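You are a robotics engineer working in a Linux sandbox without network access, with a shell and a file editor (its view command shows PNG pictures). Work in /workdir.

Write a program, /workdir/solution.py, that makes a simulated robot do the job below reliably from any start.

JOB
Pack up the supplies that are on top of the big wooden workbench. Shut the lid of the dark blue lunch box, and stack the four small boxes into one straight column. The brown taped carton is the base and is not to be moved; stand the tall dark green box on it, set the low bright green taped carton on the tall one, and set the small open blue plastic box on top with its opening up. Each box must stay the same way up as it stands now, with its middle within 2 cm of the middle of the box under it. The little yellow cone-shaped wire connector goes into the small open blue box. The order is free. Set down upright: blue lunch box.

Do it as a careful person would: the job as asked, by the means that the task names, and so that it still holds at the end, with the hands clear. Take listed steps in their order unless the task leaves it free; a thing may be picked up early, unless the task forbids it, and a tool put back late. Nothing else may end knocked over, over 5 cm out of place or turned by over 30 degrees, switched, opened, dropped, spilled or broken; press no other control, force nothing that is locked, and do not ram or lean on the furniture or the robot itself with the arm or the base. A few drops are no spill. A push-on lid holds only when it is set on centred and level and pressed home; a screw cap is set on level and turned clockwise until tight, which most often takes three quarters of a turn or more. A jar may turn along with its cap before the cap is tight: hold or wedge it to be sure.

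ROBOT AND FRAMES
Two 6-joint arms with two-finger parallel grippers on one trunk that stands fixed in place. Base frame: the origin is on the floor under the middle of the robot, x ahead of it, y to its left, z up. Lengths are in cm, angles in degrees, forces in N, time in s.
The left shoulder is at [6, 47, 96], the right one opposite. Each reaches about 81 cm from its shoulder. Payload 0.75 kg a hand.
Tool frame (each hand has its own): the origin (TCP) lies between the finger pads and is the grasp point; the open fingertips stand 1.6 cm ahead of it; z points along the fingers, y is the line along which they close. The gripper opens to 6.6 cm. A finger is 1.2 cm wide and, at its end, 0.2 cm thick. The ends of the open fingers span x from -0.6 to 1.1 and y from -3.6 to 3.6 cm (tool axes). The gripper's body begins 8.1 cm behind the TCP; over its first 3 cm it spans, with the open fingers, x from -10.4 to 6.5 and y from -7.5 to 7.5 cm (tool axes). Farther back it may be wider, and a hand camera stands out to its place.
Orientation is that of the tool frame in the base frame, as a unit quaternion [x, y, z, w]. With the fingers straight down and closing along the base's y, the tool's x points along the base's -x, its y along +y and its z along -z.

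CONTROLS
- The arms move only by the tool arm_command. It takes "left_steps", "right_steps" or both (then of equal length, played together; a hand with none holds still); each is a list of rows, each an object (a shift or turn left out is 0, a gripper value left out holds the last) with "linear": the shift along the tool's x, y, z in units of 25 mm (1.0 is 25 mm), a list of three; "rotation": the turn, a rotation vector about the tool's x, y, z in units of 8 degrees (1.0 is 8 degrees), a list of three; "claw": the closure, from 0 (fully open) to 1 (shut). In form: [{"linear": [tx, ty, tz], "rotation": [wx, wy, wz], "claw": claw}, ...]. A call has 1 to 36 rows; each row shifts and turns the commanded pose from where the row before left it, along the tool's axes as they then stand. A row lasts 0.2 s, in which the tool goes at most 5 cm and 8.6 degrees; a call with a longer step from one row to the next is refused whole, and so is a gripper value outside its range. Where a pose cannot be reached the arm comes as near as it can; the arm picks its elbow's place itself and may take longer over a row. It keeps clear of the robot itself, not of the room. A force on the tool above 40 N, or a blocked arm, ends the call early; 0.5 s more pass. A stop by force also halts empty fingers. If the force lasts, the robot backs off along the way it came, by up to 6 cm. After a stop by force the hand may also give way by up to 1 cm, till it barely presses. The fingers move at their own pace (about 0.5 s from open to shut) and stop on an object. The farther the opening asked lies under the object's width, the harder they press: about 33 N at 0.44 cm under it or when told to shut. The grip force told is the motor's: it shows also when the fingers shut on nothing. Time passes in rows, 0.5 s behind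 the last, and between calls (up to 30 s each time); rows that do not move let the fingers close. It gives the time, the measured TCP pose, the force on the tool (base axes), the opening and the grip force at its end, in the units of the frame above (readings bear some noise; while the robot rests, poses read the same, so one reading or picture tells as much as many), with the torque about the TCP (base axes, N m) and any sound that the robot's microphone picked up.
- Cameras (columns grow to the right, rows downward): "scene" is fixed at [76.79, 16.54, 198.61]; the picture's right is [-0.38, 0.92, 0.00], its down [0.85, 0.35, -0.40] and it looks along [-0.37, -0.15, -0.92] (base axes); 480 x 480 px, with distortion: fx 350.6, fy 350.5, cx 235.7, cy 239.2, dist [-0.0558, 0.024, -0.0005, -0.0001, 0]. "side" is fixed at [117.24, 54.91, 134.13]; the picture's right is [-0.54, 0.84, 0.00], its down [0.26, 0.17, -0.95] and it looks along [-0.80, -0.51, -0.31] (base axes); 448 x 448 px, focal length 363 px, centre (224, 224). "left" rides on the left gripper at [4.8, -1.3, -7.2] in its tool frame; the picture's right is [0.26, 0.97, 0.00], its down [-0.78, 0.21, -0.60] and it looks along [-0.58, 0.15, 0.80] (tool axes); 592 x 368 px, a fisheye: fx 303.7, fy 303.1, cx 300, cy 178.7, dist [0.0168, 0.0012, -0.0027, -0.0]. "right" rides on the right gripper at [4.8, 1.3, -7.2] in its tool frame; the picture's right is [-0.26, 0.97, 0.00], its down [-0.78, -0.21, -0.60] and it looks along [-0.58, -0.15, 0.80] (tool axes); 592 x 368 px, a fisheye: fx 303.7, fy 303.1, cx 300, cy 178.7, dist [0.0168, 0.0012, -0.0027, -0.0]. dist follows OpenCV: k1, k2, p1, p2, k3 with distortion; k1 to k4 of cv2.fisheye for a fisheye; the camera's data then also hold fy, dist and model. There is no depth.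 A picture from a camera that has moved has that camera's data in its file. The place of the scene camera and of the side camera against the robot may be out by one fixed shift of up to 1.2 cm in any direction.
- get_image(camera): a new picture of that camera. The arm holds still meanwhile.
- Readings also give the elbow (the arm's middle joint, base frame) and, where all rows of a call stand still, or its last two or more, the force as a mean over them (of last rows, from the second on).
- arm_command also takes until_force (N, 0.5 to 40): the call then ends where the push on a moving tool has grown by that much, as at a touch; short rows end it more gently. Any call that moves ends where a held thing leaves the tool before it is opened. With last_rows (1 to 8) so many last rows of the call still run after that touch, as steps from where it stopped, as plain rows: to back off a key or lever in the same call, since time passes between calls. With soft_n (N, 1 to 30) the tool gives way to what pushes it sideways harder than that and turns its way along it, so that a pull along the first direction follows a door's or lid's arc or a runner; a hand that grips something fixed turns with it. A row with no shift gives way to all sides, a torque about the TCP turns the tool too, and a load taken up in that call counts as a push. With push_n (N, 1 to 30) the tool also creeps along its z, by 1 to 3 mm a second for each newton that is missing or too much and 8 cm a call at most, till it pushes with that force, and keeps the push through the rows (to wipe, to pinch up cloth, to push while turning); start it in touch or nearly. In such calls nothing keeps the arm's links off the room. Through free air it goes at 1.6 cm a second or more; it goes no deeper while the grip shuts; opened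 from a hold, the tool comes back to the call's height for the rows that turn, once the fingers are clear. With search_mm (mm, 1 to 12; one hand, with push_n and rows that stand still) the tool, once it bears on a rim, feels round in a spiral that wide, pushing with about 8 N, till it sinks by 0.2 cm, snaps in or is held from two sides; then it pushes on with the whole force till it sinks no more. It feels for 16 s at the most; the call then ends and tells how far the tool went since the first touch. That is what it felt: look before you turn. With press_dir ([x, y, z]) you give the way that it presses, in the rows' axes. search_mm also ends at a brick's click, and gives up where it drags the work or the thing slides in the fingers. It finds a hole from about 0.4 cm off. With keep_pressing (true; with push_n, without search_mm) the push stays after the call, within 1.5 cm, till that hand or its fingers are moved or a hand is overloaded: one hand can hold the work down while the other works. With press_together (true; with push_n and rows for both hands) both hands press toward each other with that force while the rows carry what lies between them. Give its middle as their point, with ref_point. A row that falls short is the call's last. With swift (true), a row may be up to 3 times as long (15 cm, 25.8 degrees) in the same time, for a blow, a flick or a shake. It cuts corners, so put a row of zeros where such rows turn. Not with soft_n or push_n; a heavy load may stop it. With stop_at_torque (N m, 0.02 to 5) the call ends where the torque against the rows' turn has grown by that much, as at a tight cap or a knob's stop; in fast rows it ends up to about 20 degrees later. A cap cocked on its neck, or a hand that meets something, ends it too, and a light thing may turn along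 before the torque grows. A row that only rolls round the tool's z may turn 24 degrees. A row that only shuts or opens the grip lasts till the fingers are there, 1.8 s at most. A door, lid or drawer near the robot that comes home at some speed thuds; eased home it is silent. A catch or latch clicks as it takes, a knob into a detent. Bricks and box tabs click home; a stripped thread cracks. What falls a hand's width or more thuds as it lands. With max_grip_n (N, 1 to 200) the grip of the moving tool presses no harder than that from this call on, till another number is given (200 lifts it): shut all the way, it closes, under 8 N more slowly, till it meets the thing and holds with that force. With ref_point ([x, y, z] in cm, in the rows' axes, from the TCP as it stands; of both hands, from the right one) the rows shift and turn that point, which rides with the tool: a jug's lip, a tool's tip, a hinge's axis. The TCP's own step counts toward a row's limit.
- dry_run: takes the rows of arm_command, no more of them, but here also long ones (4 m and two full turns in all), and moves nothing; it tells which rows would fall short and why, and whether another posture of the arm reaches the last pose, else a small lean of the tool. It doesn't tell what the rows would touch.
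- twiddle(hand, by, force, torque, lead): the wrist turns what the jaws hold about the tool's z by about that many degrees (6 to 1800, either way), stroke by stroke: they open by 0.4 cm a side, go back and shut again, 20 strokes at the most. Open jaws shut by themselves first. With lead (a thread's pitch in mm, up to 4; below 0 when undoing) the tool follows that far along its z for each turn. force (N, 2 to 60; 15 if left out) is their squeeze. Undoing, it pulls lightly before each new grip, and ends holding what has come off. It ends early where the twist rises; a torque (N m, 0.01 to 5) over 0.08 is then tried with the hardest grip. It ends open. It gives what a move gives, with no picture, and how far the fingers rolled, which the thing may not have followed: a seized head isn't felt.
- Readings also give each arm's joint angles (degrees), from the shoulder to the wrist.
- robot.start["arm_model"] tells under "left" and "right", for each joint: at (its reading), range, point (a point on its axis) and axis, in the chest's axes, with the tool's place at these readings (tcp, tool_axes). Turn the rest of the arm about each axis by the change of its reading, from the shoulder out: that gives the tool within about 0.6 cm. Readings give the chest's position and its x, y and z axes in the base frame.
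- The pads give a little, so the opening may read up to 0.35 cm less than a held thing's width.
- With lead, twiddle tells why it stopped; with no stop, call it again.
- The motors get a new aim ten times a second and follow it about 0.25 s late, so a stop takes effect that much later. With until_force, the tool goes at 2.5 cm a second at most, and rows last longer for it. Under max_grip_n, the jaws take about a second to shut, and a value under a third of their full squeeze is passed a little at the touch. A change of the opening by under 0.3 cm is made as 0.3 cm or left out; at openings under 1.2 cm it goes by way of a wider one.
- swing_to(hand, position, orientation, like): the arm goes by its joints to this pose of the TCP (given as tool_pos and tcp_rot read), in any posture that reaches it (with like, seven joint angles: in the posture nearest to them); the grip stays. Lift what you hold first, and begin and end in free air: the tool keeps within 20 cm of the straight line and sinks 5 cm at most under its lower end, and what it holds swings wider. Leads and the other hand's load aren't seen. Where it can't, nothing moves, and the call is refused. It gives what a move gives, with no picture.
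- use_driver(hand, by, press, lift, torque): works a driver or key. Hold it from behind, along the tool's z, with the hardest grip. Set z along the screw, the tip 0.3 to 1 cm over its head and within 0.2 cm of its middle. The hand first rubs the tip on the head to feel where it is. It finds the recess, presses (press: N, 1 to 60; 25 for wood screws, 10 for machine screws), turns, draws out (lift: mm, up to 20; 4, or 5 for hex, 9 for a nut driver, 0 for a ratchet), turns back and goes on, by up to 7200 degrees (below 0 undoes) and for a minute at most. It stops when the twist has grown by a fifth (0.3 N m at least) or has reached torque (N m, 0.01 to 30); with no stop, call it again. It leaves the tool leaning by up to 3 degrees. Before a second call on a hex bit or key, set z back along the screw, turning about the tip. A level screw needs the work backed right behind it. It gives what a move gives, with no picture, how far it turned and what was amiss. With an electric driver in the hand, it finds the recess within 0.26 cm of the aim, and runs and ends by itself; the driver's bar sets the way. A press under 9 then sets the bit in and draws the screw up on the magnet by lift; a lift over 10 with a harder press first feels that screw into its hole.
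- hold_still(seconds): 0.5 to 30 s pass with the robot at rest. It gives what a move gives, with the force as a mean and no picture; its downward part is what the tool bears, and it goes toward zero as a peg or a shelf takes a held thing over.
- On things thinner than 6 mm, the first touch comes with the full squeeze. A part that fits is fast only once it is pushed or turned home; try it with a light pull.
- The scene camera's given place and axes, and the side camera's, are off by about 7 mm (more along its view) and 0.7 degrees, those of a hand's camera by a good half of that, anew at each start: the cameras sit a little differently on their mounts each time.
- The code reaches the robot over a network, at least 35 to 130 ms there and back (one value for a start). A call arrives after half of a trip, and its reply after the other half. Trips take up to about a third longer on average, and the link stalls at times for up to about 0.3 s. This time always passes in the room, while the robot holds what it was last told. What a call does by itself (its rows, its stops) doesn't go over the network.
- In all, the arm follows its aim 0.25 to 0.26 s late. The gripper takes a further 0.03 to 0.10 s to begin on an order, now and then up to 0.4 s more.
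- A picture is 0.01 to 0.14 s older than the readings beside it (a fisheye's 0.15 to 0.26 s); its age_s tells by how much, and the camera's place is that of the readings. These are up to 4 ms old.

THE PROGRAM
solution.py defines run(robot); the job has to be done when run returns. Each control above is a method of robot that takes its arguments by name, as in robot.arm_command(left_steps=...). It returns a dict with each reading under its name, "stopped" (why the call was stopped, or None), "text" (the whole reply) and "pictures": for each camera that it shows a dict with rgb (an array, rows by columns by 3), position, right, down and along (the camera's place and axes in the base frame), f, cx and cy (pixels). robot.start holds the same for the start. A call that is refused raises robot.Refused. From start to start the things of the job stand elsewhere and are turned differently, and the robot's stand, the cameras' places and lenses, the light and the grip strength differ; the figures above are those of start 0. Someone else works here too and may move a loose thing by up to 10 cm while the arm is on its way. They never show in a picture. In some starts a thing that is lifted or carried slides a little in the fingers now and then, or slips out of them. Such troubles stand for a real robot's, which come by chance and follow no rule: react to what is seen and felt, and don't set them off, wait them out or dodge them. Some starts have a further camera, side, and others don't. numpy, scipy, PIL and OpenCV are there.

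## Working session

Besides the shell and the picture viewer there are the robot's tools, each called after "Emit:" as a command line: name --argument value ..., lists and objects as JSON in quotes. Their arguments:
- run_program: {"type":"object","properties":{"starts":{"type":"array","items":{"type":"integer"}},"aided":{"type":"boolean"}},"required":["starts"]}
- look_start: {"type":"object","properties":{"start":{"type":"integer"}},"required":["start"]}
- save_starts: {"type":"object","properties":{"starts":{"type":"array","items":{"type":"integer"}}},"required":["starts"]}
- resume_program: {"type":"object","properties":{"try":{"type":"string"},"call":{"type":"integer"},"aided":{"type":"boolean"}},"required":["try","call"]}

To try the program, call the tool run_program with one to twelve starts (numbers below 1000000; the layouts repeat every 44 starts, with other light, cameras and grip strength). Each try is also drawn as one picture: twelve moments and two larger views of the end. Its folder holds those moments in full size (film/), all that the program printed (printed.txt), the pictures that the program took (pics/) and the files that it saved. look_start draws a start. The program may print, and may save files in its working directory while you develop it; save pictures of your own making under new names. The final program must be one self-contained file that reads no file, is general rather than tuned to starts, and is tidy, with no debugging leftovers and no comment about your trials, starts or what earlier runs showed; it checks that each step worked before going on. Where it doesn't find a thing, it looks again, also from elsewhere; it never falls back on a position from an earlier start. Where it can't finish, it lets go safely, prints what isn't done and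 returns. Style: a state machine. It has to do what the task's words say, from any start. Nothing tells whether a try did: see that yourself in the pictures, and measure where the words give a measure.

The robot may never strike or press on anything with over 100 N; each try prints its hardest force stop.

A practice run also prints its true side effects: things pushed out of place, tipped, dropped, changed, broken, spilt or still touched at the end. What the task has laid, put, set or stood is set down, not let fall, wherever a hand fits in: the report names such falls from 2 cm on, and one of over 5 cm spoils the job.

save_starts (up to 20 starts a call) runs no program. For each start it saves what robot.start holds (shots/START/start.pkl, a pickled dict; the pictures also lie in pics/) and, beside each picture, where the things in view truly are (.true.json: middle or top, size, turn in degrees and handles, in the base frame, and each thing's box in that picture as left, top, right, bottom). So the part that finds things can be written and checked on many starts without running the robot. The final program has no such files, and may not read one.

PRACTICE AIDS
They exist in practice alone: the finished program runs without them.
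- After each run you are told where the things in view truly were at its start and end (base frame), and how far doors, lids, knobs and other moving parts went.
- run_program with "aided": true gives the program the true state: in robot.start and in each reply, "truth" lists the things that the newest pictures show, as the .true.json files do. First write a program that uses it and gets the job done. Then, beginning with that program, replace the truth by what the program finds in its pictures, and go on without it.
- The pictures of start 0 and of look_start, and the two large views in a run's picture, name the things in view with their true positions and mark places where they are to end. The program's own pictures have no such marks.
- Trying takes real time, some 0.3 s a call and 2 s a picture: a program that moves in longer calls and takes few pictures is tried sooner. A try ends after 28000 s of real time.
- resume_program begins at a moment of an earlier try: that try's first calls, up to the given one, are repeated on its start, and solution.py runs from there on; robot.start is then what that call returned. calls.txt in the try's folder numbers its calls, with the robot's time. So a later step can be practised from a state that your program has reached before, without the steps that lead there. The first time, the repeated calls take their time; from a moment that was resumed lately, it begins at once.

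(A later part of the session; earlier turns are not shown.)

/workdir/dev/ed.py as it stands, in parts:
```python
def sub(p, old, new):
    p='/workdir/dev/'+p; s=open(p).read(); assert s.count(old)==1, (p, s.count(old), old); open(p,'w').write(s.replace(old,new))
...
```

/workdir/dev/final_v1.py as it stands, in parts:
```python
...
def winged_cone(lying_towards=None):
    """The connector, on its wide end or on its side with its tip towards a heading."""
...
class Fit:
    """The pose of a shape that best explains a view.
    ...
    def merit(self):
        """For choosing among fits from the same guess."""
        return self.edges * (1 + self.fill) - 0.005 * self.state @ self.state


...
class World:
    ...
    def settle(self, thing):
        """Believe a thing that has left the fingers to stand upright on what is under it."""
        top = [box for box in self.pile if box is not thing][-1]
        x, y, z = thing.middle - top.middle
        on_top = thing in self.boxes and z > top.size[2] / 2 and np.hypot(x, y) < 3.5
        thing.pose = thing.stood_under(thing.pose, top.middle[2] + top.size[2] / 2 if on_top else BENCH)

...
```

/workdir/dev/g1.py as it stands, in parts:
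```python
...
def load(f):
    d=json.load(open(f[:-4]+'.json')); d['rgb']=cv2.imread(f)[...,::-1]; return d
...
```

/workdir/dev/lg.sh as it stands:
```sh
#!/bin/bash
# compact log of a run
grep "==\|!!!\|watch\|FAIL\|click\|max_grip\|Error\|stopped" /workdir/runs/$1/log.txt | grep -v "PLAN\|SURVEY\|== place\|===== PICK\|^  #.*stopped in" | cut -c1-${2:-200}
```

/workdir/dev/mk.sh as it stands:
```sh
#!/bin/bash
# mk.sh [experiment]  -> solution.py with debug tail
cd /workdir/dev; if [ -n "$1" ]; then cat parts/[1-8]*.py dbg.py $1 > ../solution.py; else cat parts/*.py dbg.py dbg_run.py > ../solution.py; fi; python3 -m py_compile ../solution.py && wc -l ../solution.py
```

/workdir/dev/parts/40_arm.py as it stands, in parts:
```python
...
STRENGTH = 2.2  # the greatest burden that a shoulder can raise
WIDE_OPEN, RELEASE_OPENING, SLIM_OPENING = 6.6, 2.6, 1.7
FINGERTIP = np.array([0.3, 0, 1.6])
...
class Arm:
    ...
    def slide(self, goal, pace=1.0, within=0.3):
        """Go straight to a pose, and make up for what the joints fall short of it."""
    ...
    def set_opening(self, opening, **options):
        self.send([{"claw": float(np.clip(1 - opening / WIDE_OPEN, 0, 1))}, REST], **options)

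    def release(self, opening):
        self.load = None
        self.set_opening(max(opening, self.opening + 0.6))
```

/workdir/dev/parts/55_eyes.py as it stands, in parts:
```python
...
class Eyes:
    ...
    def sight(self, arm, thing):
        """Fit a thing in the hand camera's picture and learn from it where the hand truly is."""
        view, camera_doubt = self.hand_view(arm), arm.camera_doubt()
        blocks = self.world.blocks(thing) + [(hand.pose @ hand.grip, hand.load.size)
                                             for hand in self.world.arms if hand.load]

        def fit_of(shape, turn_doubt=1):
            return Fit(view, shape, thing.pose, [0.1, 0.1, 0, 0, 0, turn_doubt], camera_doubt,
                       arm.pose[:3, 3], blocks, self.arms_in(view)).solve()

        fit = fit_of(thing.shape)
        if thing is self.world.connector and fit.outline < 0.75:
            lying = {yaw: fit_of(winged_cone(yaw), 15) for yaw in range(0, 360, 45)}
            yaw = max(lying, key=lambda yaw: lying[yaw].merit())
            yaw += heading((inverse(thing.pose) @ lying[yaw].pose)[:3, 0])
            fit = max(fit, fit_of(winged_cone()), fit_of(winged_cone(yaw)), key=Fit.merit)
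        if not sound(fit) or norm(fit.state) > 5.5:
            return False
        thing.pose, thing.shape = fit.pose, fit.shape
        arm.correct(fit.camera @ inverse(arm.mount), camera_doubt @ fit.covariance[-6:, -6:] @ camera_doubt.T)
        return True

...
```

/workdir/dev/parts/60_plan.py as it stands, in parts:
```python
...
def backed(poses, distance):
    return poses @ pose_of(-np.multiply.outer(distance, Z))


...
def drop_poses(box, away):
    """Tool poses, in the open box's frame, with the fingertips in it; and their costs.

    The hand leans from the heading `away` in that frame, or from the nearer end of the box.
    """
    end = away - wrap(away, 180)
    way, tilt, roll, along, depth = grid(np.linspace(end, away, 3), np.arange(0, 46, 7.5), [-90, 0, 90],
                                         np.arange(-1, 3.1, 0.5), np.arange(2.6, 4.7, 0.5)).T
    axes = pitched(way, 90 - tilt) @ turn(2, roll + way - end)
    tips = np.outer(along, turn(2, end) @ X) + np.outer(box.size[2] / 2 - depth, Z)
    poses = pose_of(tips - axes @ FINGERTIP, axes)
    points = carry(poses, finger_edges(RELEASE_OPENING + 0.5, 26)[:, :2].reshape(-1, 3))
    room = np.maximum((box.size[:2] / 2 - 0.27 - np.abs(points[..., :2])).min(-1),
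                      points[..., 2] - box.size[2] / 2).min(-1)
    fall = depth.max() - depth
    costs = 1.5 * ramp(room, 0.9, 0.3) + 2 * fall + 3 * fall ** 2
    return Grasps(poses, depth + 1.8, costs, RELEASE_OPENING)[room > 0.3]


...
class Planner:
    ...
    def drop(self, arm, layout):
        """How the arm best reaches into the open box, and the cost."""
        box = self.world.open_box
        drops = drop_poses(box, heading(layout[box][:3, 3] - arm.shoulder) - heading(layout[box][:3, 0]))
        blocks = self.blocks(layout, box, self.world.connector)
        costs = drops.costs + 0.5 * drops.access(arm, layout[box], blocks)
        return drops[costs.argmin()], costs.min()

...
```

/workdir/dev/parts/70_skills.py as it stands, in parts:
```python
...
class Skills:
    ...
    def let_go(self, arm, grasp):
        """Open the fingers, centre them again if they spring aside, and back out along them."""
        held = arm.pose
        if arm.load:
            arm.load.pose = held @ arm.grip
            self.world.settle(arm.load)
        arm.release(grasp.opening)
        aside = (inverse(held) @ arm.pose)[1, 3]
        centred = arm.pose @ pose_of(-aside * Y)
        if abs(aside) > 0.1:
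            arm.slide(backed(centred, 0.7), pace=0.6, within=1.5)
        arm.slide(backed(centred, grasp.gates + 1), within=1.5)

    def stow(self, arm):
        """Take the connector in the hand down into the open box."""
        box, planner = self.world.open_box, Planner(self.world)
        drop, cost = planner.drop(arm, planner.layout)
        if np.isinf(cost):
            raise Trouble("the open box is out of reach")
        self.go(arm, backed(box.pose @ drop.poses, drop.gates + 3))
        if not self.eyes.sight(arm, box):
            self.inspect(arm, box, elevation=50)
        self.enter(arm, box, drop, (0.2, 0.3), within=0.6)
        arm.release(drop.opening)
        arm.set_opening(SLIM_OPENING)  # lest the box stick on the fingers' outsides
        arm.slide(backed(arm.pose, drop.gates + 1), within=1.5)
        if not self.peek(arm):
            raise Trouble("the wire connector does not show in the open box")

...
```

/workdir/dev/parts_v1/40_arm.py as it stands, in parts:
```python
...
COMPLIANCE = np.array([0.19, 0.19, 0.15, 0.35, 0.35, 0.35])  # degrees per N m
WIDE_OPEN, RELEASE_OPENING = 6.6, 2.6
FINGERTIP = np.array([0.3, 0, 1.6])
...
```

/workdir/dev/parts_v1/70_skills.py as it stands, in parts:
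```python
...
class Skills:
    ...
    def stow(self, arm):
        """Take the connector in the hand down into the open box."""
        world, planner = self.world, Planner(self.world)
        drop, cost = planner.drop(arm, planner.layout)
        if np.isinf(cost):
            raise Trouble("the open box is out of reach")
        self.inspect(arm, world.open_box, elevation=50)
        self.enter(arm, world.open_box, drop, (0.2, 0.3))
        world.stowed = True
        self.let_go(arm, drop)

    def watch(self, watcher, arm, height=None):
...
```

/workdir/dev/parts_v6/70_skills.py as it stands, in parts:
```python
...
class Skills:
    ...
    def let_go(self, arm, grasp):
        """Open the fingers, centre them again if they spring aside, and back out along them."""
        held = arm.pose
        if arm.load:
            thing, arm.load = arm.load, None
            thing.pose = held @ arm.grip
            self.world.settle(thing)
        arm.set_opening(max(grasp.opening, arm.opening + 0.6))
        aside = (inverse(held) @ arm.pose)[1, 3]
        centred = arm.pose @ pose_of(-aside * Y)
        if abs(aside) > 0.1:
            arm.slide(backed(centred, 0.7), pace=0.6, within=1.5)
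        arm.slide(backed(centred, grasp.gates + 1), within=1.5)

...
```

```bash
cd /workdir/dev; cp -r parts parts_v7; python3 - <<'E'
from ed import *
sub('parts/60_plan.py','np.arange(2.6, 4.7, 0.5)','np.arange(2.6, 3.7, 0.5)')
sub('parts/60_plan.py','''    The hand leans from the heading `away` in that frame, or from the nearer end of the box.
''','''    The hand leans from the heading `away` in that frame, or from the nearer end of the box.
    The fingers go no deeper than half way, as they widen and would wedge in it.
''')
sub('parts/40_arm.py','WIDE_OPEN, RELEASE_OPENING, SLIM_OPENING = 6.6, 2.6, 1.7','WIDE_OPEN, RELEASE_OPENING = 6.6, 2.6')
sub('parts/40_arm.py','''
    def release(self, opening):
        self.load = None
        self.set_opening(max(opening, self.opening + 0.6))
''','')
sub('parts/70_skills.py','''            arm.load.pose = held @ arm.grip
            self.world.settle(arm.load)
        arm.release(grasp.opening)
''','''            thing, arm.load = arm.load, None
            thing.pose = held @ arm.grip
            self.world.settle(thing)
        arm.set_opening(max(grasp.opening, arm.opening + 0.6))
''')
sub('parts/70_skills.py','''        arm.release(drop.opening)
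        arm.set_opening(SLIM_OPENING)  # lest the box stick on the fingers' outsides
        arm.slide(backed(arm.pose, drop.gates + 1), within=1.5)
''','''        self.let_go(arm, drop)
''')
sub('parts/55_eyes.py','''            fit = max(fit, fit_of(winged_cone()), fit_of(winged_cone(yaw)), key=Fit.merit)
''','''            fit = max(fit, fit_of(winged_cone()), fit_of(winged_cone(yaw)),
                      key=lambda fit: fit.merit() + 3 * fit.fill)
''')
E
diff <(cat parts/*.py) final_v1.py; ./mk.sh x10.py; cat c3.py | head -40
```

```text
1183,1184c1183
<             fit = max(fit, fit_of(winged_cone()), fit_of(winged_cone(yaw)),
<                       key=lambda fit: fit.merit() + 3 * fit.fill)
---
>             fit = max(fit, fit_of(winged_cone()), fit_of(winged_cone(yaw)), key=Fit.merit)
1331d1329
<     The fingers go no deeper than half way, as they widen and would wedge in it.
1335c1333
<                                          np.arange(-1, 3.1, 0.5), np.arange(2.6, 3.7, 0.5)).T
---
>                                          np.arange(-1, 3.1, 1), np.arange(2.5, 5.6, 0.5)).T
1339c1337
<     points = carry(poses, finger_edges(RELEASE_OPENING + 0.5, 26)[:, :2].reshape(-1, 3))
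---
>     points = carry(poses, finger_edges(RELEASE_OPENING, 26)[:, :2].reshape(-1, 3))
1342,1343c1340
<     fall = depth.max() - depth
<     costs = 1.5 * ramp(room, 0.9, 0.3) + 2 * fall + 3 * fall ** 2
---
>     costs = 1.5 * ramp(room, 0.9, 0.3) + 3 * np.maximum(4.8 - depth, 0)
1851c1848
<     def enter(self, arm, thing, grasp, tolerance, within=0.3):
---
>     def enter(self, arm, thing, grasp, tolerance):
1860c1857
<                 return arm.slide(thing.pose @ grasp.poses, within=within)
---
>                 return arm.slide(thing.pose @ grasp.poses)
1944c1941
<         self.enter(arm, box, drop, (0.2, 0.3), within=0.6)
---
>         self.enter(arm, box, drop, (0.2, 0.3))
2304 ../solution.py
from vis import *
np.set_printoptions(linewidth=200,suppress=True,precision=2)
NAMES={'base':'box of cabinet screws','tall_box':'screw box','low_box':'box of brads','open_box':'wall box','connector':'wire connector'}
def mkworld(s):
    class R: start=pickle.load(open(f'/workdir/shots/{s}/start.pkl','rb'))
    w=World(R); T=truth(s)
    for k,n in NAMES.items(): getattr(w,k).pose=tp(T[n])
    pv=T['lunch box lid']['pivot']; w.lunch_box.pose=pose_of((pv[0]+7.1,pv[1],92.15))
    for a in w.arms: a.joints=a.aim=a.home.copy()
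    w.front=min(t.corners()[:,0].min() for t in w.standing())-.5
    return w
def desc(t):
    g=t.grasp; P=g.poses; q=t.arm.joints_at(t.start@P); s='%s%s p%2.0f u%.1f q%.0f'%(t.thing.name.split()[0][0].upper(),t.arm.side[0],np.degrees(np.arcsin(-P[2,2])),-P[0,3],q[2])
    if t.place is not None: s+='>%.0f'%t.arm.joints_at(t.place@P)[2]+('' if t.support else '@%s%+.0f'%(t.place[:2,3].round().astype(int),heading(t.place[:3,0])))
    return s
def simulate(w):
    out=[]
    try:
        for k in range(10):
            if len(w.column)==4: break
            p=Planner(w); t=p.next_transfer()
            if t.thing is w.connector:
                d,c=p.drop(t.arm,p.layout); out.append(desc(t)[:6]+' tip%.1f c%.1f'%(carry(d.poses,FINGERTIP[None])[0,2]+3.2,t.cost)); w.stowed=True
            elif t.press is not None:
                g=t.grasp.poses; out.append('PULL press%.1f yaw%.0f c%.1f '%(t.press,heading(g[:3,2]),t.cost)+desc(t)); d=(t.place-t.start)[:3,3]
                t.thing.pose=t.place if t.press else shifted(t.start,d*.6)@pose_of(axes=turn(2,-30*np.sign(d@t.start[:3,1])))
            else: out.append(desc(t)+(' c%.1f'%t.cost if t.support else '')); t.thing.pose=t.place
    except Trouble as e: out.append('!!! '+str(e))
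    if not w.stowed: out.append('NOT STOWED')
    return ' | '.join(out)
if __name__=='__main__':
  for s in (range(int(sys.argv[1]),int(sys.argv[2])) if len(sys.argv)==3 else map(int,sys.argv[1].split(','))):
    w=mkworld(s); t0=time.time(); lc=min(lid_arc(w,a)[1] for a in w.arms); w.set_lid(0)
    print('%2d'%s,'L%.1f'%lc,simulate(w),'%.0fs'%(time.time()-t0),flush=True)
```

Emit:
run_program --starts '[143,3,7,37,13]' --aided true

```text
start 143: the program ran to its end; ended at 192 s after 97 calls; force stops 0; side effects: none; picture: runs/050_start143/film.png
truly, at the start (base frame, cm): lunch box lid middle [47.8, -34.0, 101.0], turned to 105.0 degrees (shut 0.0, open 105.0); screw box middle [55.2, -10.0, 97.5], turned 0.0 degrees; box of cabinet screws middle [57.9, 9.9, 93.0], turned 53.0 degrees; box of brads middle [64.0, 23.2, 92.0], turned 0.0 degrees; wall box middle [58.0, 52.9, 93.5], turned 0.0 degrees; wire connector middle [53.6, 26.4, 91.2], turned -80.0 degrees; lunch box middle [59.0, -34.0, 92.1], turned 90.0 degrees
truly, at the end (base frame, cm): lunch box lid middle [59.1, -34.0, 96.7], turned to -0.0 degrees (shut 0.0, open 105.0); screw box middle [55.2, -10.0, 97.5], turned 0.0 degrees; box of cabinet screws middle [57.9, 9.9, 93.0], turned 53.0 degrees; box of brads middle [64.0, 23.2, 92.0], turned 0.0 degrees; wall box middle [58.0, 52.9, 93.5], turned 0.0 degrees; wire connector middle [58.6, 51.5, 91.6], turned 19.0 degrees
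truly, parts that move: lunch box lid turns from 0 (shut) to 105 (open) degrees: 105 at the start, -0 to 105 on the way, -0 at the end; hanging cleat second screw slides from 0 (shut) to 18 (open) mm: 0 at the start, 0 to 0 on the way, 0 at the end

start 3: the program ran to its end; ended at 186 s after 101 calls; force stops 0; side effects: none; picture: runs/050_start3/film.png
truly, at the start (base frame, cm): lunch box lid middle [42.8, -39.0, 101.0], turned to 105.0 degrees (shut 0.0, open 105.0); screw box middle [64.8, -17.7, 97.5], turned 0.0 degrees; box of cabinet screws middle [58.1, -1.7, 93.0], turned -125.0 degrees; box of brads middle [65.8, 16.8, 92.0], turned 0.0 degrees; wall box middle [57.3, 30.6, 93.5], turned 0.0 degrees; wire connector middle [46.9, 12.1, 91.2], turned -42.0 degrees
truly, at the end (base frame, cm): lunch box lid middle [54.3, -39.0, 96.7], turned to -0.0 degrees (shut 0.0, open 105.0); screw box middle [64.8, -17.7, 97.5], turned 0.0 degrees; box of cabinet screws middle [58.1, -1.7, 93.0], turned -125.0 degrees; box of brads middle [65.8, 16.8, 92.0], turned 0.0 degrees; wall box middle [57.3, 30.6, 93.5], turned 0.0 degrees; wire connector middle [59.5, 29.4, 91.0], turned 89.0 degrees; lunch box middle [54.1, -39.0, 92.2], turned 90.0 degrees
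truly, parts that move: lunch box lid turns from 0 (shut) to 105 (open) degrees: 105 at the start, -0 to 105 on the way, -0 at the end; hanging cleat first screw slides from 0 (shut) to 18 (open) mm: 0 at the start, 0 to 0 on the way, 0 at the end; hanging cleat second screw slides from 0 (shut) to 18 (open) mm: 0 at the start, 0 to 0 on the way, 0 at the end

start 7: the program ran to its end; ended at 140 s after 63 calls; force stops 0; side effects: none; picture: runs/050_start7/film.png
truly, at the start (base frame, cm): lunch box lid middle [42.8, -39.0, 101.0], turned to 105.0 degrees (shut 0.0, open 105.0); screw box middle [62.2, -20.8, 97.5], turned 0.0 degrees; box of cabinet screws middle [59.4, -1.7, 93.0], turned -163.0 degrees; box of brads middle [48.4, 15.1, 92.0], turned 0.0 degrees; wall box middle [59.1, 39.7, 93.5], turned 0.0 degrees; wire connector middle [59.3, 18.3, 91.2], turned -75.0 degrees
truly, at the end (base frame, cm): lunch box lid middle [54.4, -39.0, 96.7], turned to -0.0 degrees (shut 0.0, open 105.0); screw box middle [62.2, -20.8, 97.5], turned 0.0 degrees; box of cabinet screws middle [59.4, -1.7, 93.0], turned -163.0 degrees; box of brads middle [48.4, 15.1, 92.0], turned 0.0 degrees; wall box middle [59.1, 39.7, 93.5], turned 0.0 degrees; wire connector middle [58.9, 40.5, 91.6], turned 11.0 degrees; lunch box middle [54.1, -39.0, 92.2], turned 90.0 degrees
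truly, parts that move: lunch box lid turns from 0 (shut) to 105 (open) degrees: 105 at the start, -0 to 105 on the way, -0 at the end; hanging cleat first screw slides from 0 (shut) to 18 (open) mm: 0 at the start, 0 to 0 on the way, 0 at the end; hanging cleat second screw slides from 0 (shut) to 18 (open) mm: 0 at the start, 0 to 0 on the way, 0 at the end; heat gun switch turns from 0 (shut) to 50 (open) degrees: -0 at the start, -0 to -0 on the way, -0 at the end

start 37: the program ran to its end; ended at 256 s after 118 calls; force stops 0; side effects: none; picture: runs/050_start37/film.png
truly, at the start (base frame, cm): lunch box lid middle [47.8, -44.0, 101.0], turned to 105.0 degrees (shut 0.0, open 105.0); screw box middle [66.4, -20.2, 97.5], turned 0.0 degrees; box of cabinet screws middle [66.5, -7.4, 93.0], turned 35.0 degrees; box of brads middle [56.5, 7.9, 92.0], turned 0.0 degrees; wall box middle [68.5, 37.2, 93.5], turned 0.0 degrees; wire connector middle [61.5, 23.5, 91.2], turned 77.0 degrees
truly, at the end (base frame, cm): lunch box lid middle [59.2, -44.0, 96.7], turned to -0.0 degrees (shut 0.0, open 105.0); screw box middle [66.4, -20.2, 97.5], turned 0.0 degrees; box of cabinet screws middle [66.5, -7.4, 93.0], turned 35.0 degrees; box of brads middle [56.5, 7.9, 92.0], turned 0.0 degrees; wall box middle [68.4, 37.3, 93.5], turned 0.0 degrees; wire connector middle [69.7, 37.0, 91.6], turned 55.0 degrees; lunch box middle [59.0, -44.0, 92.2], turned 90.0 degrees
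truly, parts that move: lunch box lid turns from 0 (shut) to 105 (open) degrees: 105 at the start, 0 to 105 on the way, -0 at the end; hanging cleat second screw slides from 0 (shut) to 18 (open) mm: 0 at the start, 0 to 0 on the way, 0 at the end; heat gun switch turns from 0 (shut) to 50 (open) degrees: -0 at the start, -0 to -0 on the way, -0 at the end
PICK: the wire connector does not show in front of the fingers

start 13: the program ran to its end; ended at 175 s after 100 calls; force stops 0; side effects: none; picture: runs/050_start13/film.png
truly, at the start (base frame, cm): lunch box lid middle [42.8, -34.0, 101.0], turned to 105.0 degrees (shut 0.0, open 105.0); screw box middle [56.3, -6.4, 97.5], turned 0.0 degrees; box of cabinet screws middle [58.9, 3.9, 93.0], turned -5.0 degrees; box of brads middle [59.3, 14.4, 92.0], turned 0.0 degrees; wall box middle [59.8, 33.1, 93.5], turned 0.0 degrees; wire connector middle [46.6, 29.9, 91.2], turned 48.0 degrees; lunch box middle [54.0, -34.0, 92.1], turned 90.0 degrees
truly, at the end (base frame, cm): lunch box lid middle [54.1, -34.0, 96.7], turned to -0.0 degrees (shut 0.0, open 105.0); screw box middle [56.3, -6.4, 97.5], turned 0.0 degrees; box of cabinet screws middle [58.9, 3.9, 93.0], turned -5.0 degrees; box of brads middle [59.3, 14.4, 92.0], turned 0.0 degrees; wall box middle [59.8, 33.1, 93.5], turned 0.0 degrees; wire connector middle [63.0, 32.6, 91.0], turned 86.0 degrees; lunch box middle [53.8, -34.0, 92.2], turned 90.0 degrees
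truly, parts that move: lunch box lid turns from 0 (shut) to 105 (open) degrees: 105 at the start, -0 to 105 on the way, -0 at the end; hanging cleat first screw slides from 0 (shut) to 18 (open) mm: 0 at the start, 0 to 0 on the way, 0 at the end; hanging cleat second screw slides from 0 (shut) to 18 (open) mm: 0 at the start, 0 to 0 on the way, 0 at the end
```

```bash
cd /workdir/dev; for s in 143 3 7 37 13; do echo "--- $s"; grep -n "== drop\|== in\|!!!!\|== left wire\|== right wire\|== holds" ../runs/050_start$s/log.txt | cut -c1-260; done; ./lg.sh ../runs/050_start37 | sed -n 1,200p | cut -c1-200 | grep -n -B14 -A6 '!!!!'; cat parts/*.py > ../solution.py; python3 -m py_compile ../solution.py; awk 'length>110' ../solution.py | wc -l
```

```text
--- 143
87:== left wire connector pitch 90 [-0.3  0.   0.8] gate 5.0 None None
142:    == drop tips [ 0.5  0.  -0.1] tilt 7.5 gate 5.4
167:    == in: believed [0.31 0.39 0.93] tips [ 0.46  0.05 -0.03] truth [58.3, 53.3, 94.3] yaw 121.0 tilt 9 truth [58.0, 52.9, 93.5] yaw 0.0 tilt 0
183:    == holds True count 39 ray [ 11.46   1.47 -19.05] truth [58.6, 51.5, 91.6] yaw 19.0 tilt 90 truth [58.0, 52.9, 93.5] yaw 0.0 tilt 0
--- 3
81:== left wire connector pitch 90 [-0.3  0.   0.8] gate 5.0 None None
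151:    == drop tips [ 1.   0.  -0.1] tilt 15.0 gate 5.4
175:    == in: believed [0.79 0.03 0.81] tips [ 1.02  0.01 -0.04] truth [58.3, 30.4, 93.8] yaw 70.0 tilt 15 truth [57.3, 30.6, 93.5] yaw 0.0 tilt 0
188:    == holds True count 54 ray [ 11.32  -2.62 -18.67] truth [59.5, 29.4, 91.0] yaw 89.0 tilt 97 truth [57.3, 30.6, 93.5] yaw 0.0 tilt 0
--- 7
78:== left wire connector pitch 40 [0.43 0.25 0.71] gate 5.0 None None
112:    == drop tips [ 0.5 -0.  -0.1] tilt 7.5 gate 5.4
132:    == in: believed [0.29 0.21 0.97] tips [0.59 0.12 0.07] truth [59.5, 40.0, 94.5] yaw -72.0 tilt 50 truth [59.1, 39.7, 93.5] yaw 0.0 tilt 0
150:    == holds True count 24 ray [ 11.37  -0.54 -19.  ] truth [58.9, 40.5, 91.6] yaw 11.0 tilt 0 truth [59.1, 39.7, 93.5] yaw 0.0 tilt 0
--- 37
76:== left wire connector pitch 40 [-0.43  0.25  0.71] gate 5.0 None None
101:!!!! the wire connector does not show in front of the fingers
136:== left wire connector pitch 90 [-0.3  0.   0.8] gate 5.0 None None
191:    == drop tips [2.  0.  0.9] tilt 30.0 gate 4.4
224:    == in: believed [ 1.39 -0.12  1.95] tips [1.89 0.   0.87] truth [69.8, 37.2, 94.9] yaw 53.0 tilt 34 truth [68.5, 37.2, 93.5] yaw 0.0 tilt 0
247:    == holds True count 33 ray [ 13.95  -1.83 -17.26] truth [69.7, 37.0, 91.6] yaw 55.0 tilt 0 truth [68.4, 37.3, 93.5] yaw 0.0 tilt 0
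--- 13
94:== left wire connector pitch 90 [-0.3  0.   0.8] gate 5.0 None None
133:    == drop tips [ 1.5 -0.  -0.1] tilt 15.0 gate 5.4
157:    == in: believed [1.2  0.35 0.8 ] tips [ 1.43 -0.07 -0.22] truth [61.0, 33.3, 94.0] yaw 78.0 tilt 16 truth [59.8, 33.1, 93.5] yaw 0.0 tilt 0
182:    == holds True count 52 ray [  9.88  -2.42 -18.27] truth [63.0, 32.6, 91.0] yaw 86.0 tilt 97 truth [59.8, 33.1, 93.5] yaw 0.0 tilt 0
1-===== ALIGN cpu 9
2-===== LID cpu 11
3-  #17 t41 r 2 [ 30.99 -51.38 121.81] q [-10 -25  85   0 100   0] F [ 6 -3  7] w 0.0 8.9 {'max_grip_n': 10}  
4-    == touched at -0.1 above goal (3.5,)
5-  #27 t67 r swing_to [ 63.07 -44.07  99.26] q [ 4 27 69 -5 60  9] F [10  1  9] w 0.0 8.7   ['heard: click']
6-== left wire connector pitch 40 [-0.43  0.25  0.71] gate 5.0 None None
7-    sight left wire connector FAIL err [ 0.15 -0.05  0.11 -0.51  0.94 -2.28 -3.29 -2.25  0.02] rel [-4.34  2.51  4.98] truth [57.5, 30.6, 91.2] yaw 63.0 tilt 0
8:!!!! the wire connector does not show in front of the fingers
9-===== RECOVER cpu 61
10-===== ALIGN cpu 65
11-== left wire connector pitch 90 [-0.3  0.   0.8] gate 5.0 None None
12-  #65 t198 l 2 [57.25 30.73 92.07] q [ 18  41  54  -1  86 137] F [-24   8   0] w 1.43 9.2 {'max_grip_n': 10}  
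13-===== STOW cpu 82
14-    == held rel [-2.43 -0.3   8.74] true [-2.5 -0.2  8.3]
0
```

```bash
cd /workdir/dev; cp ../solution.py final_v2.py
```

```text
(no output)
```

Emit:
run_program --starts '[144,145,146,147,148,149,150,151,152,153,154,155]'

```text
start 144: the program ran to its end; ended at 656 s after 335 calls; force stops 0; side effects: none; picture: runs/051_start144/film.png
truly, at the start (base frame, cm): lunch box lid middle [47.8, -34.0, 101.0], turned to 105.0 degrees (shut 0.0, open 105.0); screw box middle [71.5, -13.7, 97.5], turned 0.0 degrees; box of cabinet screws middle [61.6, 0.8, 93.0], turned -29.0 degrees; box of brads middle [53.2, 15.8, 92.0], turned 0.0 degrees; wall box middle [63.9, 38.4, 93.5], turned 0.0 degrees; wire connector middle [58.2, 23.8, 91.2], turned -174.0 degrees; lunch box middle [59.0, -34.0, 92.1], turned 90.0 degrees
truly, at the end (base frame, cm): lunch box lid middle [59.3, -34.0, 96.7], turned to -0.0 degrees (shut 0.0, open 105.0); screw box middle [61.0, 1.0, 103.5], turned 31.0 degrees; box of cabinet screws middle [61.6, 0.8, 93.0], turned -29.0 degrees; box of brads middle [61.3, 1.4, 113.0], turned -36.0 degrees; wall box middle [61.3, 1.6, 118.5], turned -35.0 degrees; wire connector middle [62.2, 2.5, 116.6], turned -25.0 degrees; lunch box middle [59.0, -34.0, 92.2], turned 90.0 degrees
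truly, parts that move: lunch box lid turns from 0 (shut) to 105 (open) degrees: 105 at the start, -0 to 105 on the way, -0 at the end; hanging cleat first screw slides from 0 (shut) to 18 (open) mm: 0 at the start, 0 to 0 on the way, 0 at the end; hanging cleat second screw slides from 0 (shut) to 18 (open) mm: 0 at the start, 0 to 0 on the way, 0 at the end; heat gun switch turns from 0 (shut) to 50 (open) degrees: -0 at the start, -0 to -0 on the way, -0 at the end; voltage pen power button slides from 0 (shut) to 3 (open) mm: -0 at the start, -0 to -0 on the way, -0 at the end
STOW: the wire connector slipped out of the fingers
The job is done.

start 145: the program ran to its end; ended at 500 s after 251 calls; force stops 0; side effects: none; picture: runs/051_start145/film.png
truly, at the start (base frame, cm): lunch box lid middle [42.8, -34.0, 101.0], turned to 105.0 degrees (shut 0.0, open 105.0); screw box middle [56.3, -6.4, 97.5], turned 0.0 degrees; box of cabinet screws middle [58.9, 3.9, 93.0], turned -5.0 degrees; box of brads middle [59.3, 14.4, 92.0], turned 0.0 degrees; wall box middle [59.8, 33.1, 93.5], turned 0.0 degrees; wire connector middle [46.6, 29.9, 91.2], turned 48.0 degrees
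truly, at the end (base frame, cm): lunch box lid middle [54.1, -34.1, 96.7], turned to -0.0 degrees (shut 0.0, open 105.0); screw box middle [58.8, 3.9, 103.5], turned 33.0 degrees; box of cabinet screws middle [58.9, 3.9, 93.0], turned -5.0 degrees; box of brads middle [58.9, 4.1, 113.0], turned -35.0 degrees; wall box middle [58.9, 4.0, 118.5], turned -35.0 degrees; wire connector middle [58.4, 3.1, 116.6], turned 158.0 degrees; lunch box middle [53.9, -34.1, 92.2], turned 90.0 degrees
truly, parts that move: lunch box lid turns from 0 (shut) to 105 (open) degrees: 105 at the start, -0 to 105 on the way, -0 at the end; hanging cleat first screw slides from 0 (shut) to 18 (open) mm: 0 at the start, 0 to 0 on the way, 0 at the end; hanging cleat second screw slides from 0 (shut) to 18 (open) mm: 0 at the start, 0 to 0 on the way, 0 at the end; heat gun switch turns from 0 (shut) to 50 (open) degrees: -0 at the start, -0 to -0 on the way, -0 at the end
The job is done.

start 146: the program ran to its end; ended at 634 s after 325 calls; force stops 4, the hardest at 40 N; side effects: none; picture: runs/051_start146/film.png
truly, at the start (base frame, cm): lunch box lid middle [42.8, -39.0, 101.0], turned to 105.0 degrees (shut 0.0, open 105.0); screw box middle [49.1, -2.3, 97.5], turned 0.0 degrees; box of cabinet screws middle [62.4, -1.9, 93.0], turned 23.0 degrees; box of brads middle [48.3, 12.5, 92.0], turned 0.0 degrees; wall box middle [55.1, 34.1, 93.5], turned 0.0 degrees; wire connector middle [62.1, 24.7, 91.2], turned 43.0 degrees; lunch box middle [54.0, -39.0, 92.1], turned 90.0 degrees
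truly, at the end (base frame, cm): lunch box lid middle [54.4, -39.0, 96.7], turned to -0.0 degrees (shut 0.0, open 105.0); screw box middle [62.5, -2.1, 103.5], turned 30.0 degrees; box of cabinet screws middle [62.4, -1.9, 93.0], turned 23.0 degrees; box of brads middle [61.9, -1.7, 113.0], turned -143.0 degrees; wall box middle [61.7, -1.6, 118.5], turned -143.0 degrees; wire connector middle [60.7, -3.2, 116.0], turned -150.0 degrees; lunch box middle [54.1, -39.0, 92.2], turned 90.0 degrees
truly, parts that move: lunch box lid turns from 0 (shut) to 105 (open) degrees: 105 at the start, -0 to 105 on the way, -0 at the end; hanging cleat first screw slides from 0 (shut) to 18 (open) mm: 0 at the start, 0 to 0 on the way, 0 at the end; heat gun switch turns from 0 (shut) to 50 (open) degrees: -0 at the start, -0 to -0 on the way, -0 at the end
The job is done.

start 147: the program ran to its end; ended at 936 s after 433 calls; force stops 0; side effects: none; picture: runs/051_start147/film.png
truly, at the start (base frame, cm): lunch box lid middle [42.8, -49.0, 101.0], turned to 105.0 degrees (shut 0.0, open 105.0); screw box middle [61.7, -21.3, 97.5], turned 0.0 degrees; box of cabinet screws middle [61.5, -9.2, 93.0], turned 36.0 degrees; box of brads middle [56.3, 5.3, 92.0], turned 0.0 degrees; wall box middle [48.3, 33.5, 93.5], turned 0.0 degrees; wire connector middle [66.1, 15.1, 91.2], turned -55.0 degrees
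truly, at the end (base frame, cm): lunch box lid middle [54.4, -49.1, 96.7], turned to -0.0 degrees (shut 0.0, open 105.0); screw box middle [61.5, -9.4, 103.5], turned 37.0 degrees; box of cabinet screws middle [61.5, -9.2, 93.0], turned 36.0 degrees; box of brads middle [61.4, -9.3, 113.0], turned -143.0 degrees; wall box middle [61.4, -9.4, 118.5], turned -143.0 degrees; wire connector middle [63.5, -7.2, 116.0], turned -167.0 degrees; lunch box middle [54.1, -49.1, 92.2], turned 90.0 degrees
truly, parts that move: lunch box lid turns from 0 (shut) to 105 (open) degrees: 105 at the start, -0 to 105 on the way, -0 at the end; hanging cleat first screw slides from 0 (shut) to 18 (open) mm: 0 at the start, 0 to 0 on the way, 0 at the end; hanging cleat second screw slides from 0 (shut) to 18 (open) mm: 0 at the start, 0 to 0 on the way, 0 at the end; heat gun switch turns from 0 (shut) to 50 (open) degrees: -0 at the start, -0 to -0 on the way, -0 at the end; voltage pen power button slides from 0 (shut) to 3 (open) mm: -0 at the start, -0 to -0 on the way, -0 at the end
STACK: the bright green carton slipped out of the fingers
PICK: the bright green carton does not show in front of the fingers
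STACK: the bright green carton slipped out of the fingers
PICK: the bright green carton slipped out of the fingers
The job is done.

start 148: the program ran to its end; ended at 898 s after 444 calls; force stops 1, the hardest at 40 N; side effects: none; picture: runs/051_start148/film.png
truly, at the start (base frame, cm): lunch box lid middle [47.8, -44.0, 101.0], turned to 105.0 degrees (shut 0.0, open 105.0); screw box middle [55.4, -26.2, 97.5], turned 0.0 degrees; box of cabinet screws middle [65.9, -5.5, 93.0], turned -155.0 degrees; box of brads middle [60.7, 3.9, 92.0], turned 0.0 degrees; wall box middle [55.4, 36.5, 93.5], turned 0.0 degrees; wire connector middle [65.6, 21.2, 91.2], turned 52.0 degrees
truly, at the end (base frame, cm): lunch box lid middle [58.2, -44.0, 96.7], turned to -0.0 degrees (shut 0.0, open 105.0); screw box middle [65.7, -5.5, 103.5], turned 27.0 degrees; box of cabinet screws middle [65.9, -5.5, 93.0], turned -155.0 degrees; box of brads middle [65.6, -5.7, 113.0], turned 34.0 degrees; wall box middle [65.3, -5.7, 118.5], turned -146.0 degrees; wire connector middle [63.6, -6.4, 116.0], turned -25.0 degrees; lunch box middle [57.9, -44.0, 92.2], turned 89.0 degrees
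truly, parts that move: lunch box lid turns from 0 (shut) to 105 (open) degrees: 105 at the start, -0 to 105 on the way, -0 at the end; hanging cleat second screw slides from 0 (shut) to 18 (open) mm: 0 at the start, 0 to 0 on the way, 0 at the end
STACK: the bright green carton slipped out of the fingers
The job is done.

start 149: the program ran to its end; ended at 822 s after 328 calls; force stops 0; side effects: none; picture: runs/051_start149/film.png
truly, at the start (base frame, cm): lunch box lid middle [42.8, -44.0, 101.0], turned to 105.0 degrees (shut 0.0, open 105.0); screw box middle [50.9, -12.7, 97.5], turned 0.0 degrees; box of cabinet screws middle [64.5, -11.1, 93.0], turned -2.0 degrees; box of brads middle [57.2, 19.8, 92.0], turned 0.0 degrees; wall box middle [60.1, 35.9, 93.5], turned 0.0 degrees; wire connector middle [56.0, 14.7, 91.2], turned 19.0 degrees
truly, at the end (base frame, cm): lunch box lid middle [54.2, -44.0, 96.7], turned to -0.0 degrees (shut 0.0, open 105.0); screw box middle [64.5, -11.1, 103.5], turned 13.0 degrees; box of cabinet screws middle [64.5, -11.1, 93.0], turned -2.0 degrees; box of brads middle [64.1, -10.7, 113.0], turned -152.0 degrees; wall box middle [63.5, -10.5, 118.5], turned -151.0 degrees; wire connector middle [63.4, -9.6, 116.0], turned -148.0 degrees; lunch box middle [53.9, -44.0, 92.2], turned 90.0 degrees
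truly, parts that move: lunch box lid turns from 0 (shut) to 105 (open) degrees: 105 at the start, -0 to 105 on the way, -0 at the end; hanging cleat first screw slides from 0 (shut) to 18 (open) mm: 0 at the start, 0 to 0 on the way, 0 at the end; hanging cleat second screw slides from 0 (shut) to 18 (open) mm: 0 at the start, 0 to 0 on the way, 0 at the end; heat gun switch turns from 0 (shut) to 50 (open) degrees: -0 at the start, -0 to -0 on the way, -0 at the end
PICK: the wire connector does not show in front of the fingers
The job is done.

start 150: the program ran to its end; ended at 664 s after 334 calls; force stops 0; side effects: none; picture: runs/051_start150/film.png
truly, at the start (base frame, cm): lunch box lid middle [42.8, -34.0, 101.0], turned to 105.0 degrees (shut 0.0, open 105.0); screw box middle [49.2, 1.9, 97.5], turned 0.0 degrees; box of cabinet screws middle [58.5, 6.9, 93.0], turned 90.0 degrees; box of brads middle [61.2, 24.7, 92.0], turned 0.0 degrees; wall box middle [48.4, 25.8, 93.5], turned 0.0 degrees; wire connector middle [48.0, 31.9, 91.2], turned 37.0 degrees; lunch box middle [54.0, -34.0, 92.1], turned 90.0 degrees
truly, at the end (base frame, cm): lunch box lid middle [54.4, -33.9, 96.7], turned to -0.0 degrees (shut 0.0, open 105.0); screw box middle [58.6, 7.2, 103.5], turned -75.0 degrees; box of cabinet screws middle [58.5, 6.9, 93.0], turned 90.0 degrees; box of brads middle [58.4, 7.0, 113.0], turned -46.0 degrees; wall box middle [58.6, 7.1, 118.5], turned -46.0 degrees; wire connector middle [58.5, 6.5, 116.0], turned -40.0 degrees; lunch box middle [54.1, -33.9, 92.2], turned 90.0 degrees
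truly, parts that move: lunch box lid turns from 0 (shut) to 105 (open) degrees: 105 at the start, -0 to 105 on the way, -0 at the end; hanging cleat first screw slides from 0 (shut) to 18 (open) mm: 0 at the start, 0 to 0 on the way, 0 at the end; hanging cleat second screw slides from 0 (shut) to 18 (open) mm: 0 at the start, 0 to 0 on the way, 0 at the end
PICK: the bright green carton does not show in front of the fingers
The job is done.

start 151: the program ran to its end; ended at 791 s after 346 calls; force stops 0; side effects: none; picture: runs/051_start151/film.png
truly, at the start (base frame, cm): lunch box lid middle [42.8, -49.0, 101.0], turned to 105.0 degrees (shut 0.0, open 105.0); screw box middle [59.0, -31.5, 97.5], turned 0.0 degrees; box of cabinet screws middle [65.2, -8.4, 93.0], turned 60.0 degrees; box of brads middle [49.9, 6.8, 92.0], turned 0.0 degrees; wall box middle [63.8, 24.3, 93.5], turned 0.0 degrees; wire connector middle [60.5, 14.9, 91.2], turned -14.0 degrees
truly, at the end (base frame, cm): lunch box lid middle [54.1, -49.0, 96.7], turned to -0.0 degrees (shut 0.0, open 105.0); screw box middle [64.7, -9.1, 103.5], turned 45.0 degrees; box of cabinet screws middle [65.2, -8.4, 93.0], turned 60.0 degrees; box of brads middle [64.7, -9.0, 113.0], turned -149.0 degrees; wall box middle [64.5, -8.9, 118.5], turned -148.0 degrees; wire connector middle [63.0, -10.1, 116.0], turned 28.0 degrees; lunch box middle [53.8, -49.0, 92.2], turned 90.0 degrees
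truly, parts that move: lunch box lid turns from 0 (shut) to 105 (open) degrees: 105 at the start, -0 to 105 on the way, -0 at the end; hanging cleat second screw slides from 0 (shut) to 18 (open) mm: 0 at the start, 0 to 0 on the way, 0 at the end; heat gun switch turns from 0 (shut) to 50 (open) degrees: -0 at the start, -0 to -0 on the way, -0 at the end
PICK: the wire connector does not show in front of the fingers
The job is done.

start 152: the program ran to its end; ended at 620 s after 319 calls; force stops 0; side effects: none; picture: runs/051_start152/film.png
truly, at the start (base frame, cm): lunch box lid middle [42.8, -39.0, 101.0], turned to 105.0 degrees (shut 0.0, open 105.0); screw box middle [61.1, -8.6, 97.5], turned 0.0 degrees; box of cabinet screws middle [53.8, 2.9, 93.0], turned -112.0 degrees; box of brads middle [62.3, 14.1, 92.0], turned 0.0 degrees; wall box middle [60.1, 38.3, 93.5], turned 0.0 degrees; wire connector middle [63.6, 28.9, 91.2], turned -85.0 degrees
truly, at the end (base frame, cm): lunch box lid middle [54.3, -39.0, 96.7], turned to -0.0 degrees (shut 0.0, open 105.0); screw box middle [54.1, 2.7, 103.5], turned 62.0 degrees; box of cabinet screws middle [53.8, 2.9, 93.0], turned -112.0 degrees; box of brads middle [53.8, 2.8, 113.0], turned -51.0 degrees; wall box middle [54.0, 2.9, 118.5], turned -50.0 degrees; wire connector middle [55.1, 2.4, 116.6], turned 126.0 degrees; lunch box middle [54.0, -39.0, 92.2], turned 90.0 degrees
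truly, parts that move: lunch box lid turns from 0 (shut) to 105 (open) degrees: 105 at the start, -0 to 105 on the way, -0 at the end; hanging cleat first screw slides from 0 (shut) to 18 (open) mm: 0 at the start, 0 to 0 on the way, 0 at the end; hanging cleat second screw slides from 0 (shut) to 18 (open) mm: 0 at the start, 0 to 0 on the way, 0 at the end; heat gun switch turns from 0 (shut) to 50 (open) degrees: -0 at the start, -0 to -0 on the way, -0 at the end
The job is done.

start 153: the program ran to its end; ended at 734 s after 411 calls; force stops 0; side effects: none; picture: runs/051_start153/film.png
truly, at the start (base frame, cm): lunch box lid middle [42.8, -49.0, 101.0], turned to 105.0 degrees (shut 0.0, open 105.0); screw box middle [65.7, -22.5, 97.5], turned 0.0 degrees; box of cabinet screws middle [61.7, -10.3, 93.0], turned -156.0 degrees; box of brads middle [53.7, 0.4, 92.0], turned 0.0 degrees; wall box middle [52.4, 21.7, 93.5], turned 0.0 degrees; wire connector middle [63.9, 14.3, 91.2], turned -72.0 degrees
truly, at the end (base frame, cm): lunch box lid middle [54.1, -49.0, 96.7], turned to -0.0 degrees (shut 0.0, open 105.0); screw box middle [61.6, -10.3, 103.5], turned 22.0 degrees; box of cabinet screws middle [61.7, -10.3, 93.0], turned -156.0 degrees; box of brads middle [61.4, -10.2, 113.0], turned 22.0 degrees; wall box middle [61.5, -10.3, 118.5], turned -157.0 degrees; wire connector middle [59.2, -12.8, 116.0], turned -18.0 degrees; lunch box middle [53.8, -49.0, 92.2], turned 90.0 degrees
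truly, parts that move: lunch box lid turns from 0 (shut) to 105 (open) degrees: 105 at the start, -0 to 105 on the way, -0 at the end; hanging cleat first screw slides from 0 (shut) to 18 (open) mm: 0 at the start, 0 to 0 on the way, 0 at the end; hanging cleat second screw slides from 0 (shut) to 18 (open) mm: 0 at the start, 0 to 0 on the way, 0 at the end; heat gun switch turns from 0 (shut) to 50 (open) degrees: -0 at the start, -0 to -0 on the way, -0 at the end
STOW: the wire connector does not show in the open box
PICK: the bright green carton does not show in front of the fingers
The job is done.

start 154: the program ran to its end; ended at 740 s after 398 calls; force stops 4, the hardest at 40 N; side effects: none; picture: runs/051_start154/film.png
truly, at the start (base frame, cm): lunch box lid middle [47.8, -44.0, 101.0], turned to 105.0 degrees (shut 0.0, open 105.0); screw box middle [69.8, -15.7, 97.5], turned 0.0 degrees; box of cabinet screws middle [63.8, -4.0, 93.0], turned -48.0 degrees; box of brads middle [53.9, 12.5, 92.0], turned 0.0 degrees; wall box middle [63.4, 40.7, 93.5], turned 0.0 degrees; wire connector middle [64.9, 25.4, 91.2], turned 14.0 degrees; lunch box middle [59.0, -44.0, 92.1], turned 90.0 degrees
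truly, at the end (base frame, cm): lunch box lid middle [59.4, -44.0, 96.7], turned to -0.0 degrees (shut 0.0, open 105.0); screw box middle [63.6, -4.2, 103.5], turned 20.0 degrees; box of cabinet screws middle [63.8, -4.0, 93.0], turned -48.0 degrees; box of brads middle [63.7, -4.5, 113.0], turned 34.0 degrees; wall box middle [63.8, -4.7, 118.5], turned 36.0 degrees; wire connector middle [64.7, -2.6, 116.6], turned -69.0 degrees; lunch box middle [59.2, -44.0, 92.2], turned 90.0 degrees
truly, parts that move: lunch box lid turns from 0 (shut) to 105 (open) degrees: 105 at the start, -0 to 105 on the way, -0 at the end; hanging cleat first screw slides from 0 (shut) to 18 (open) mm: 0 at the start, 0 to 0 on the way, 0 at the end; hanging cleat second screw slides from 0 (shut) to 18 (open) mm: 0 at the start, 0 to 0 on the way, 0 at the end; heat gun switch turns from 0 (shut) to 50 (open) degrees: -0 at the start, -0 to -0 on the way, -0 at the end
The job is done.

start 155: the program ran to its end; ended at 740 s after 381 calls; force stops 0; side effects: none; picture: runs/051_start155/film.png
truly, at the start (base frame, cm): lunch box lid middle [42.8, -49.0, 101.0], turned to 105.0 degrees (shut 0.0, open 105.0); screw box middle [56.7, -25.3, 97.5], turned 0.0 degrees; box of cabinet screws middle [66.2, -7.7, 93.0], turned 27.0 degrees; box of brads middle [53.2, 5.9, 92.0], turned 0.0 degrees; wall box middle [62.2, 13.5, 93.5], turned 0.0 degrees; wire connector middle [47.1, 25.9, 91.2], turned -93.0 degrees
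truly, at the end (base frame, cm): lunch box lid middle [54.1, -49.0, 96.7], turned to -0.0 degrees (shut 0.0, open 105.0); screw box middle [66.2, -7.9, 103.5], turned 26.0 degrees; box of cabinet screws middle [66.2, -7.7, 93.0], turned 27.0 degrees; box of brads middle [66.4, -8.3, 113.0], turned 34.0 degrees; wall box middle [66.7, -8.6, 118.5], turned 36.0 degrees; wire connector middle [67.6, -7.6, 116.0], turned 79.0 degrees; lunch box middle [53.9, -49.0, 92.2], turned 90.0 degrees
truly, parts that move: lunch box lid turns from 0 (shut) to 105 (open) degrees: 105 at the start, -0 to 105 on the way, -0 at the end; hanging cleat first screw slides from 0 (shut) to 18 (open) mm: 0 at the start, 0 to 0 on the way, 0 at the end
STOW: the wire connector does not show in the open box
The job is done.
```

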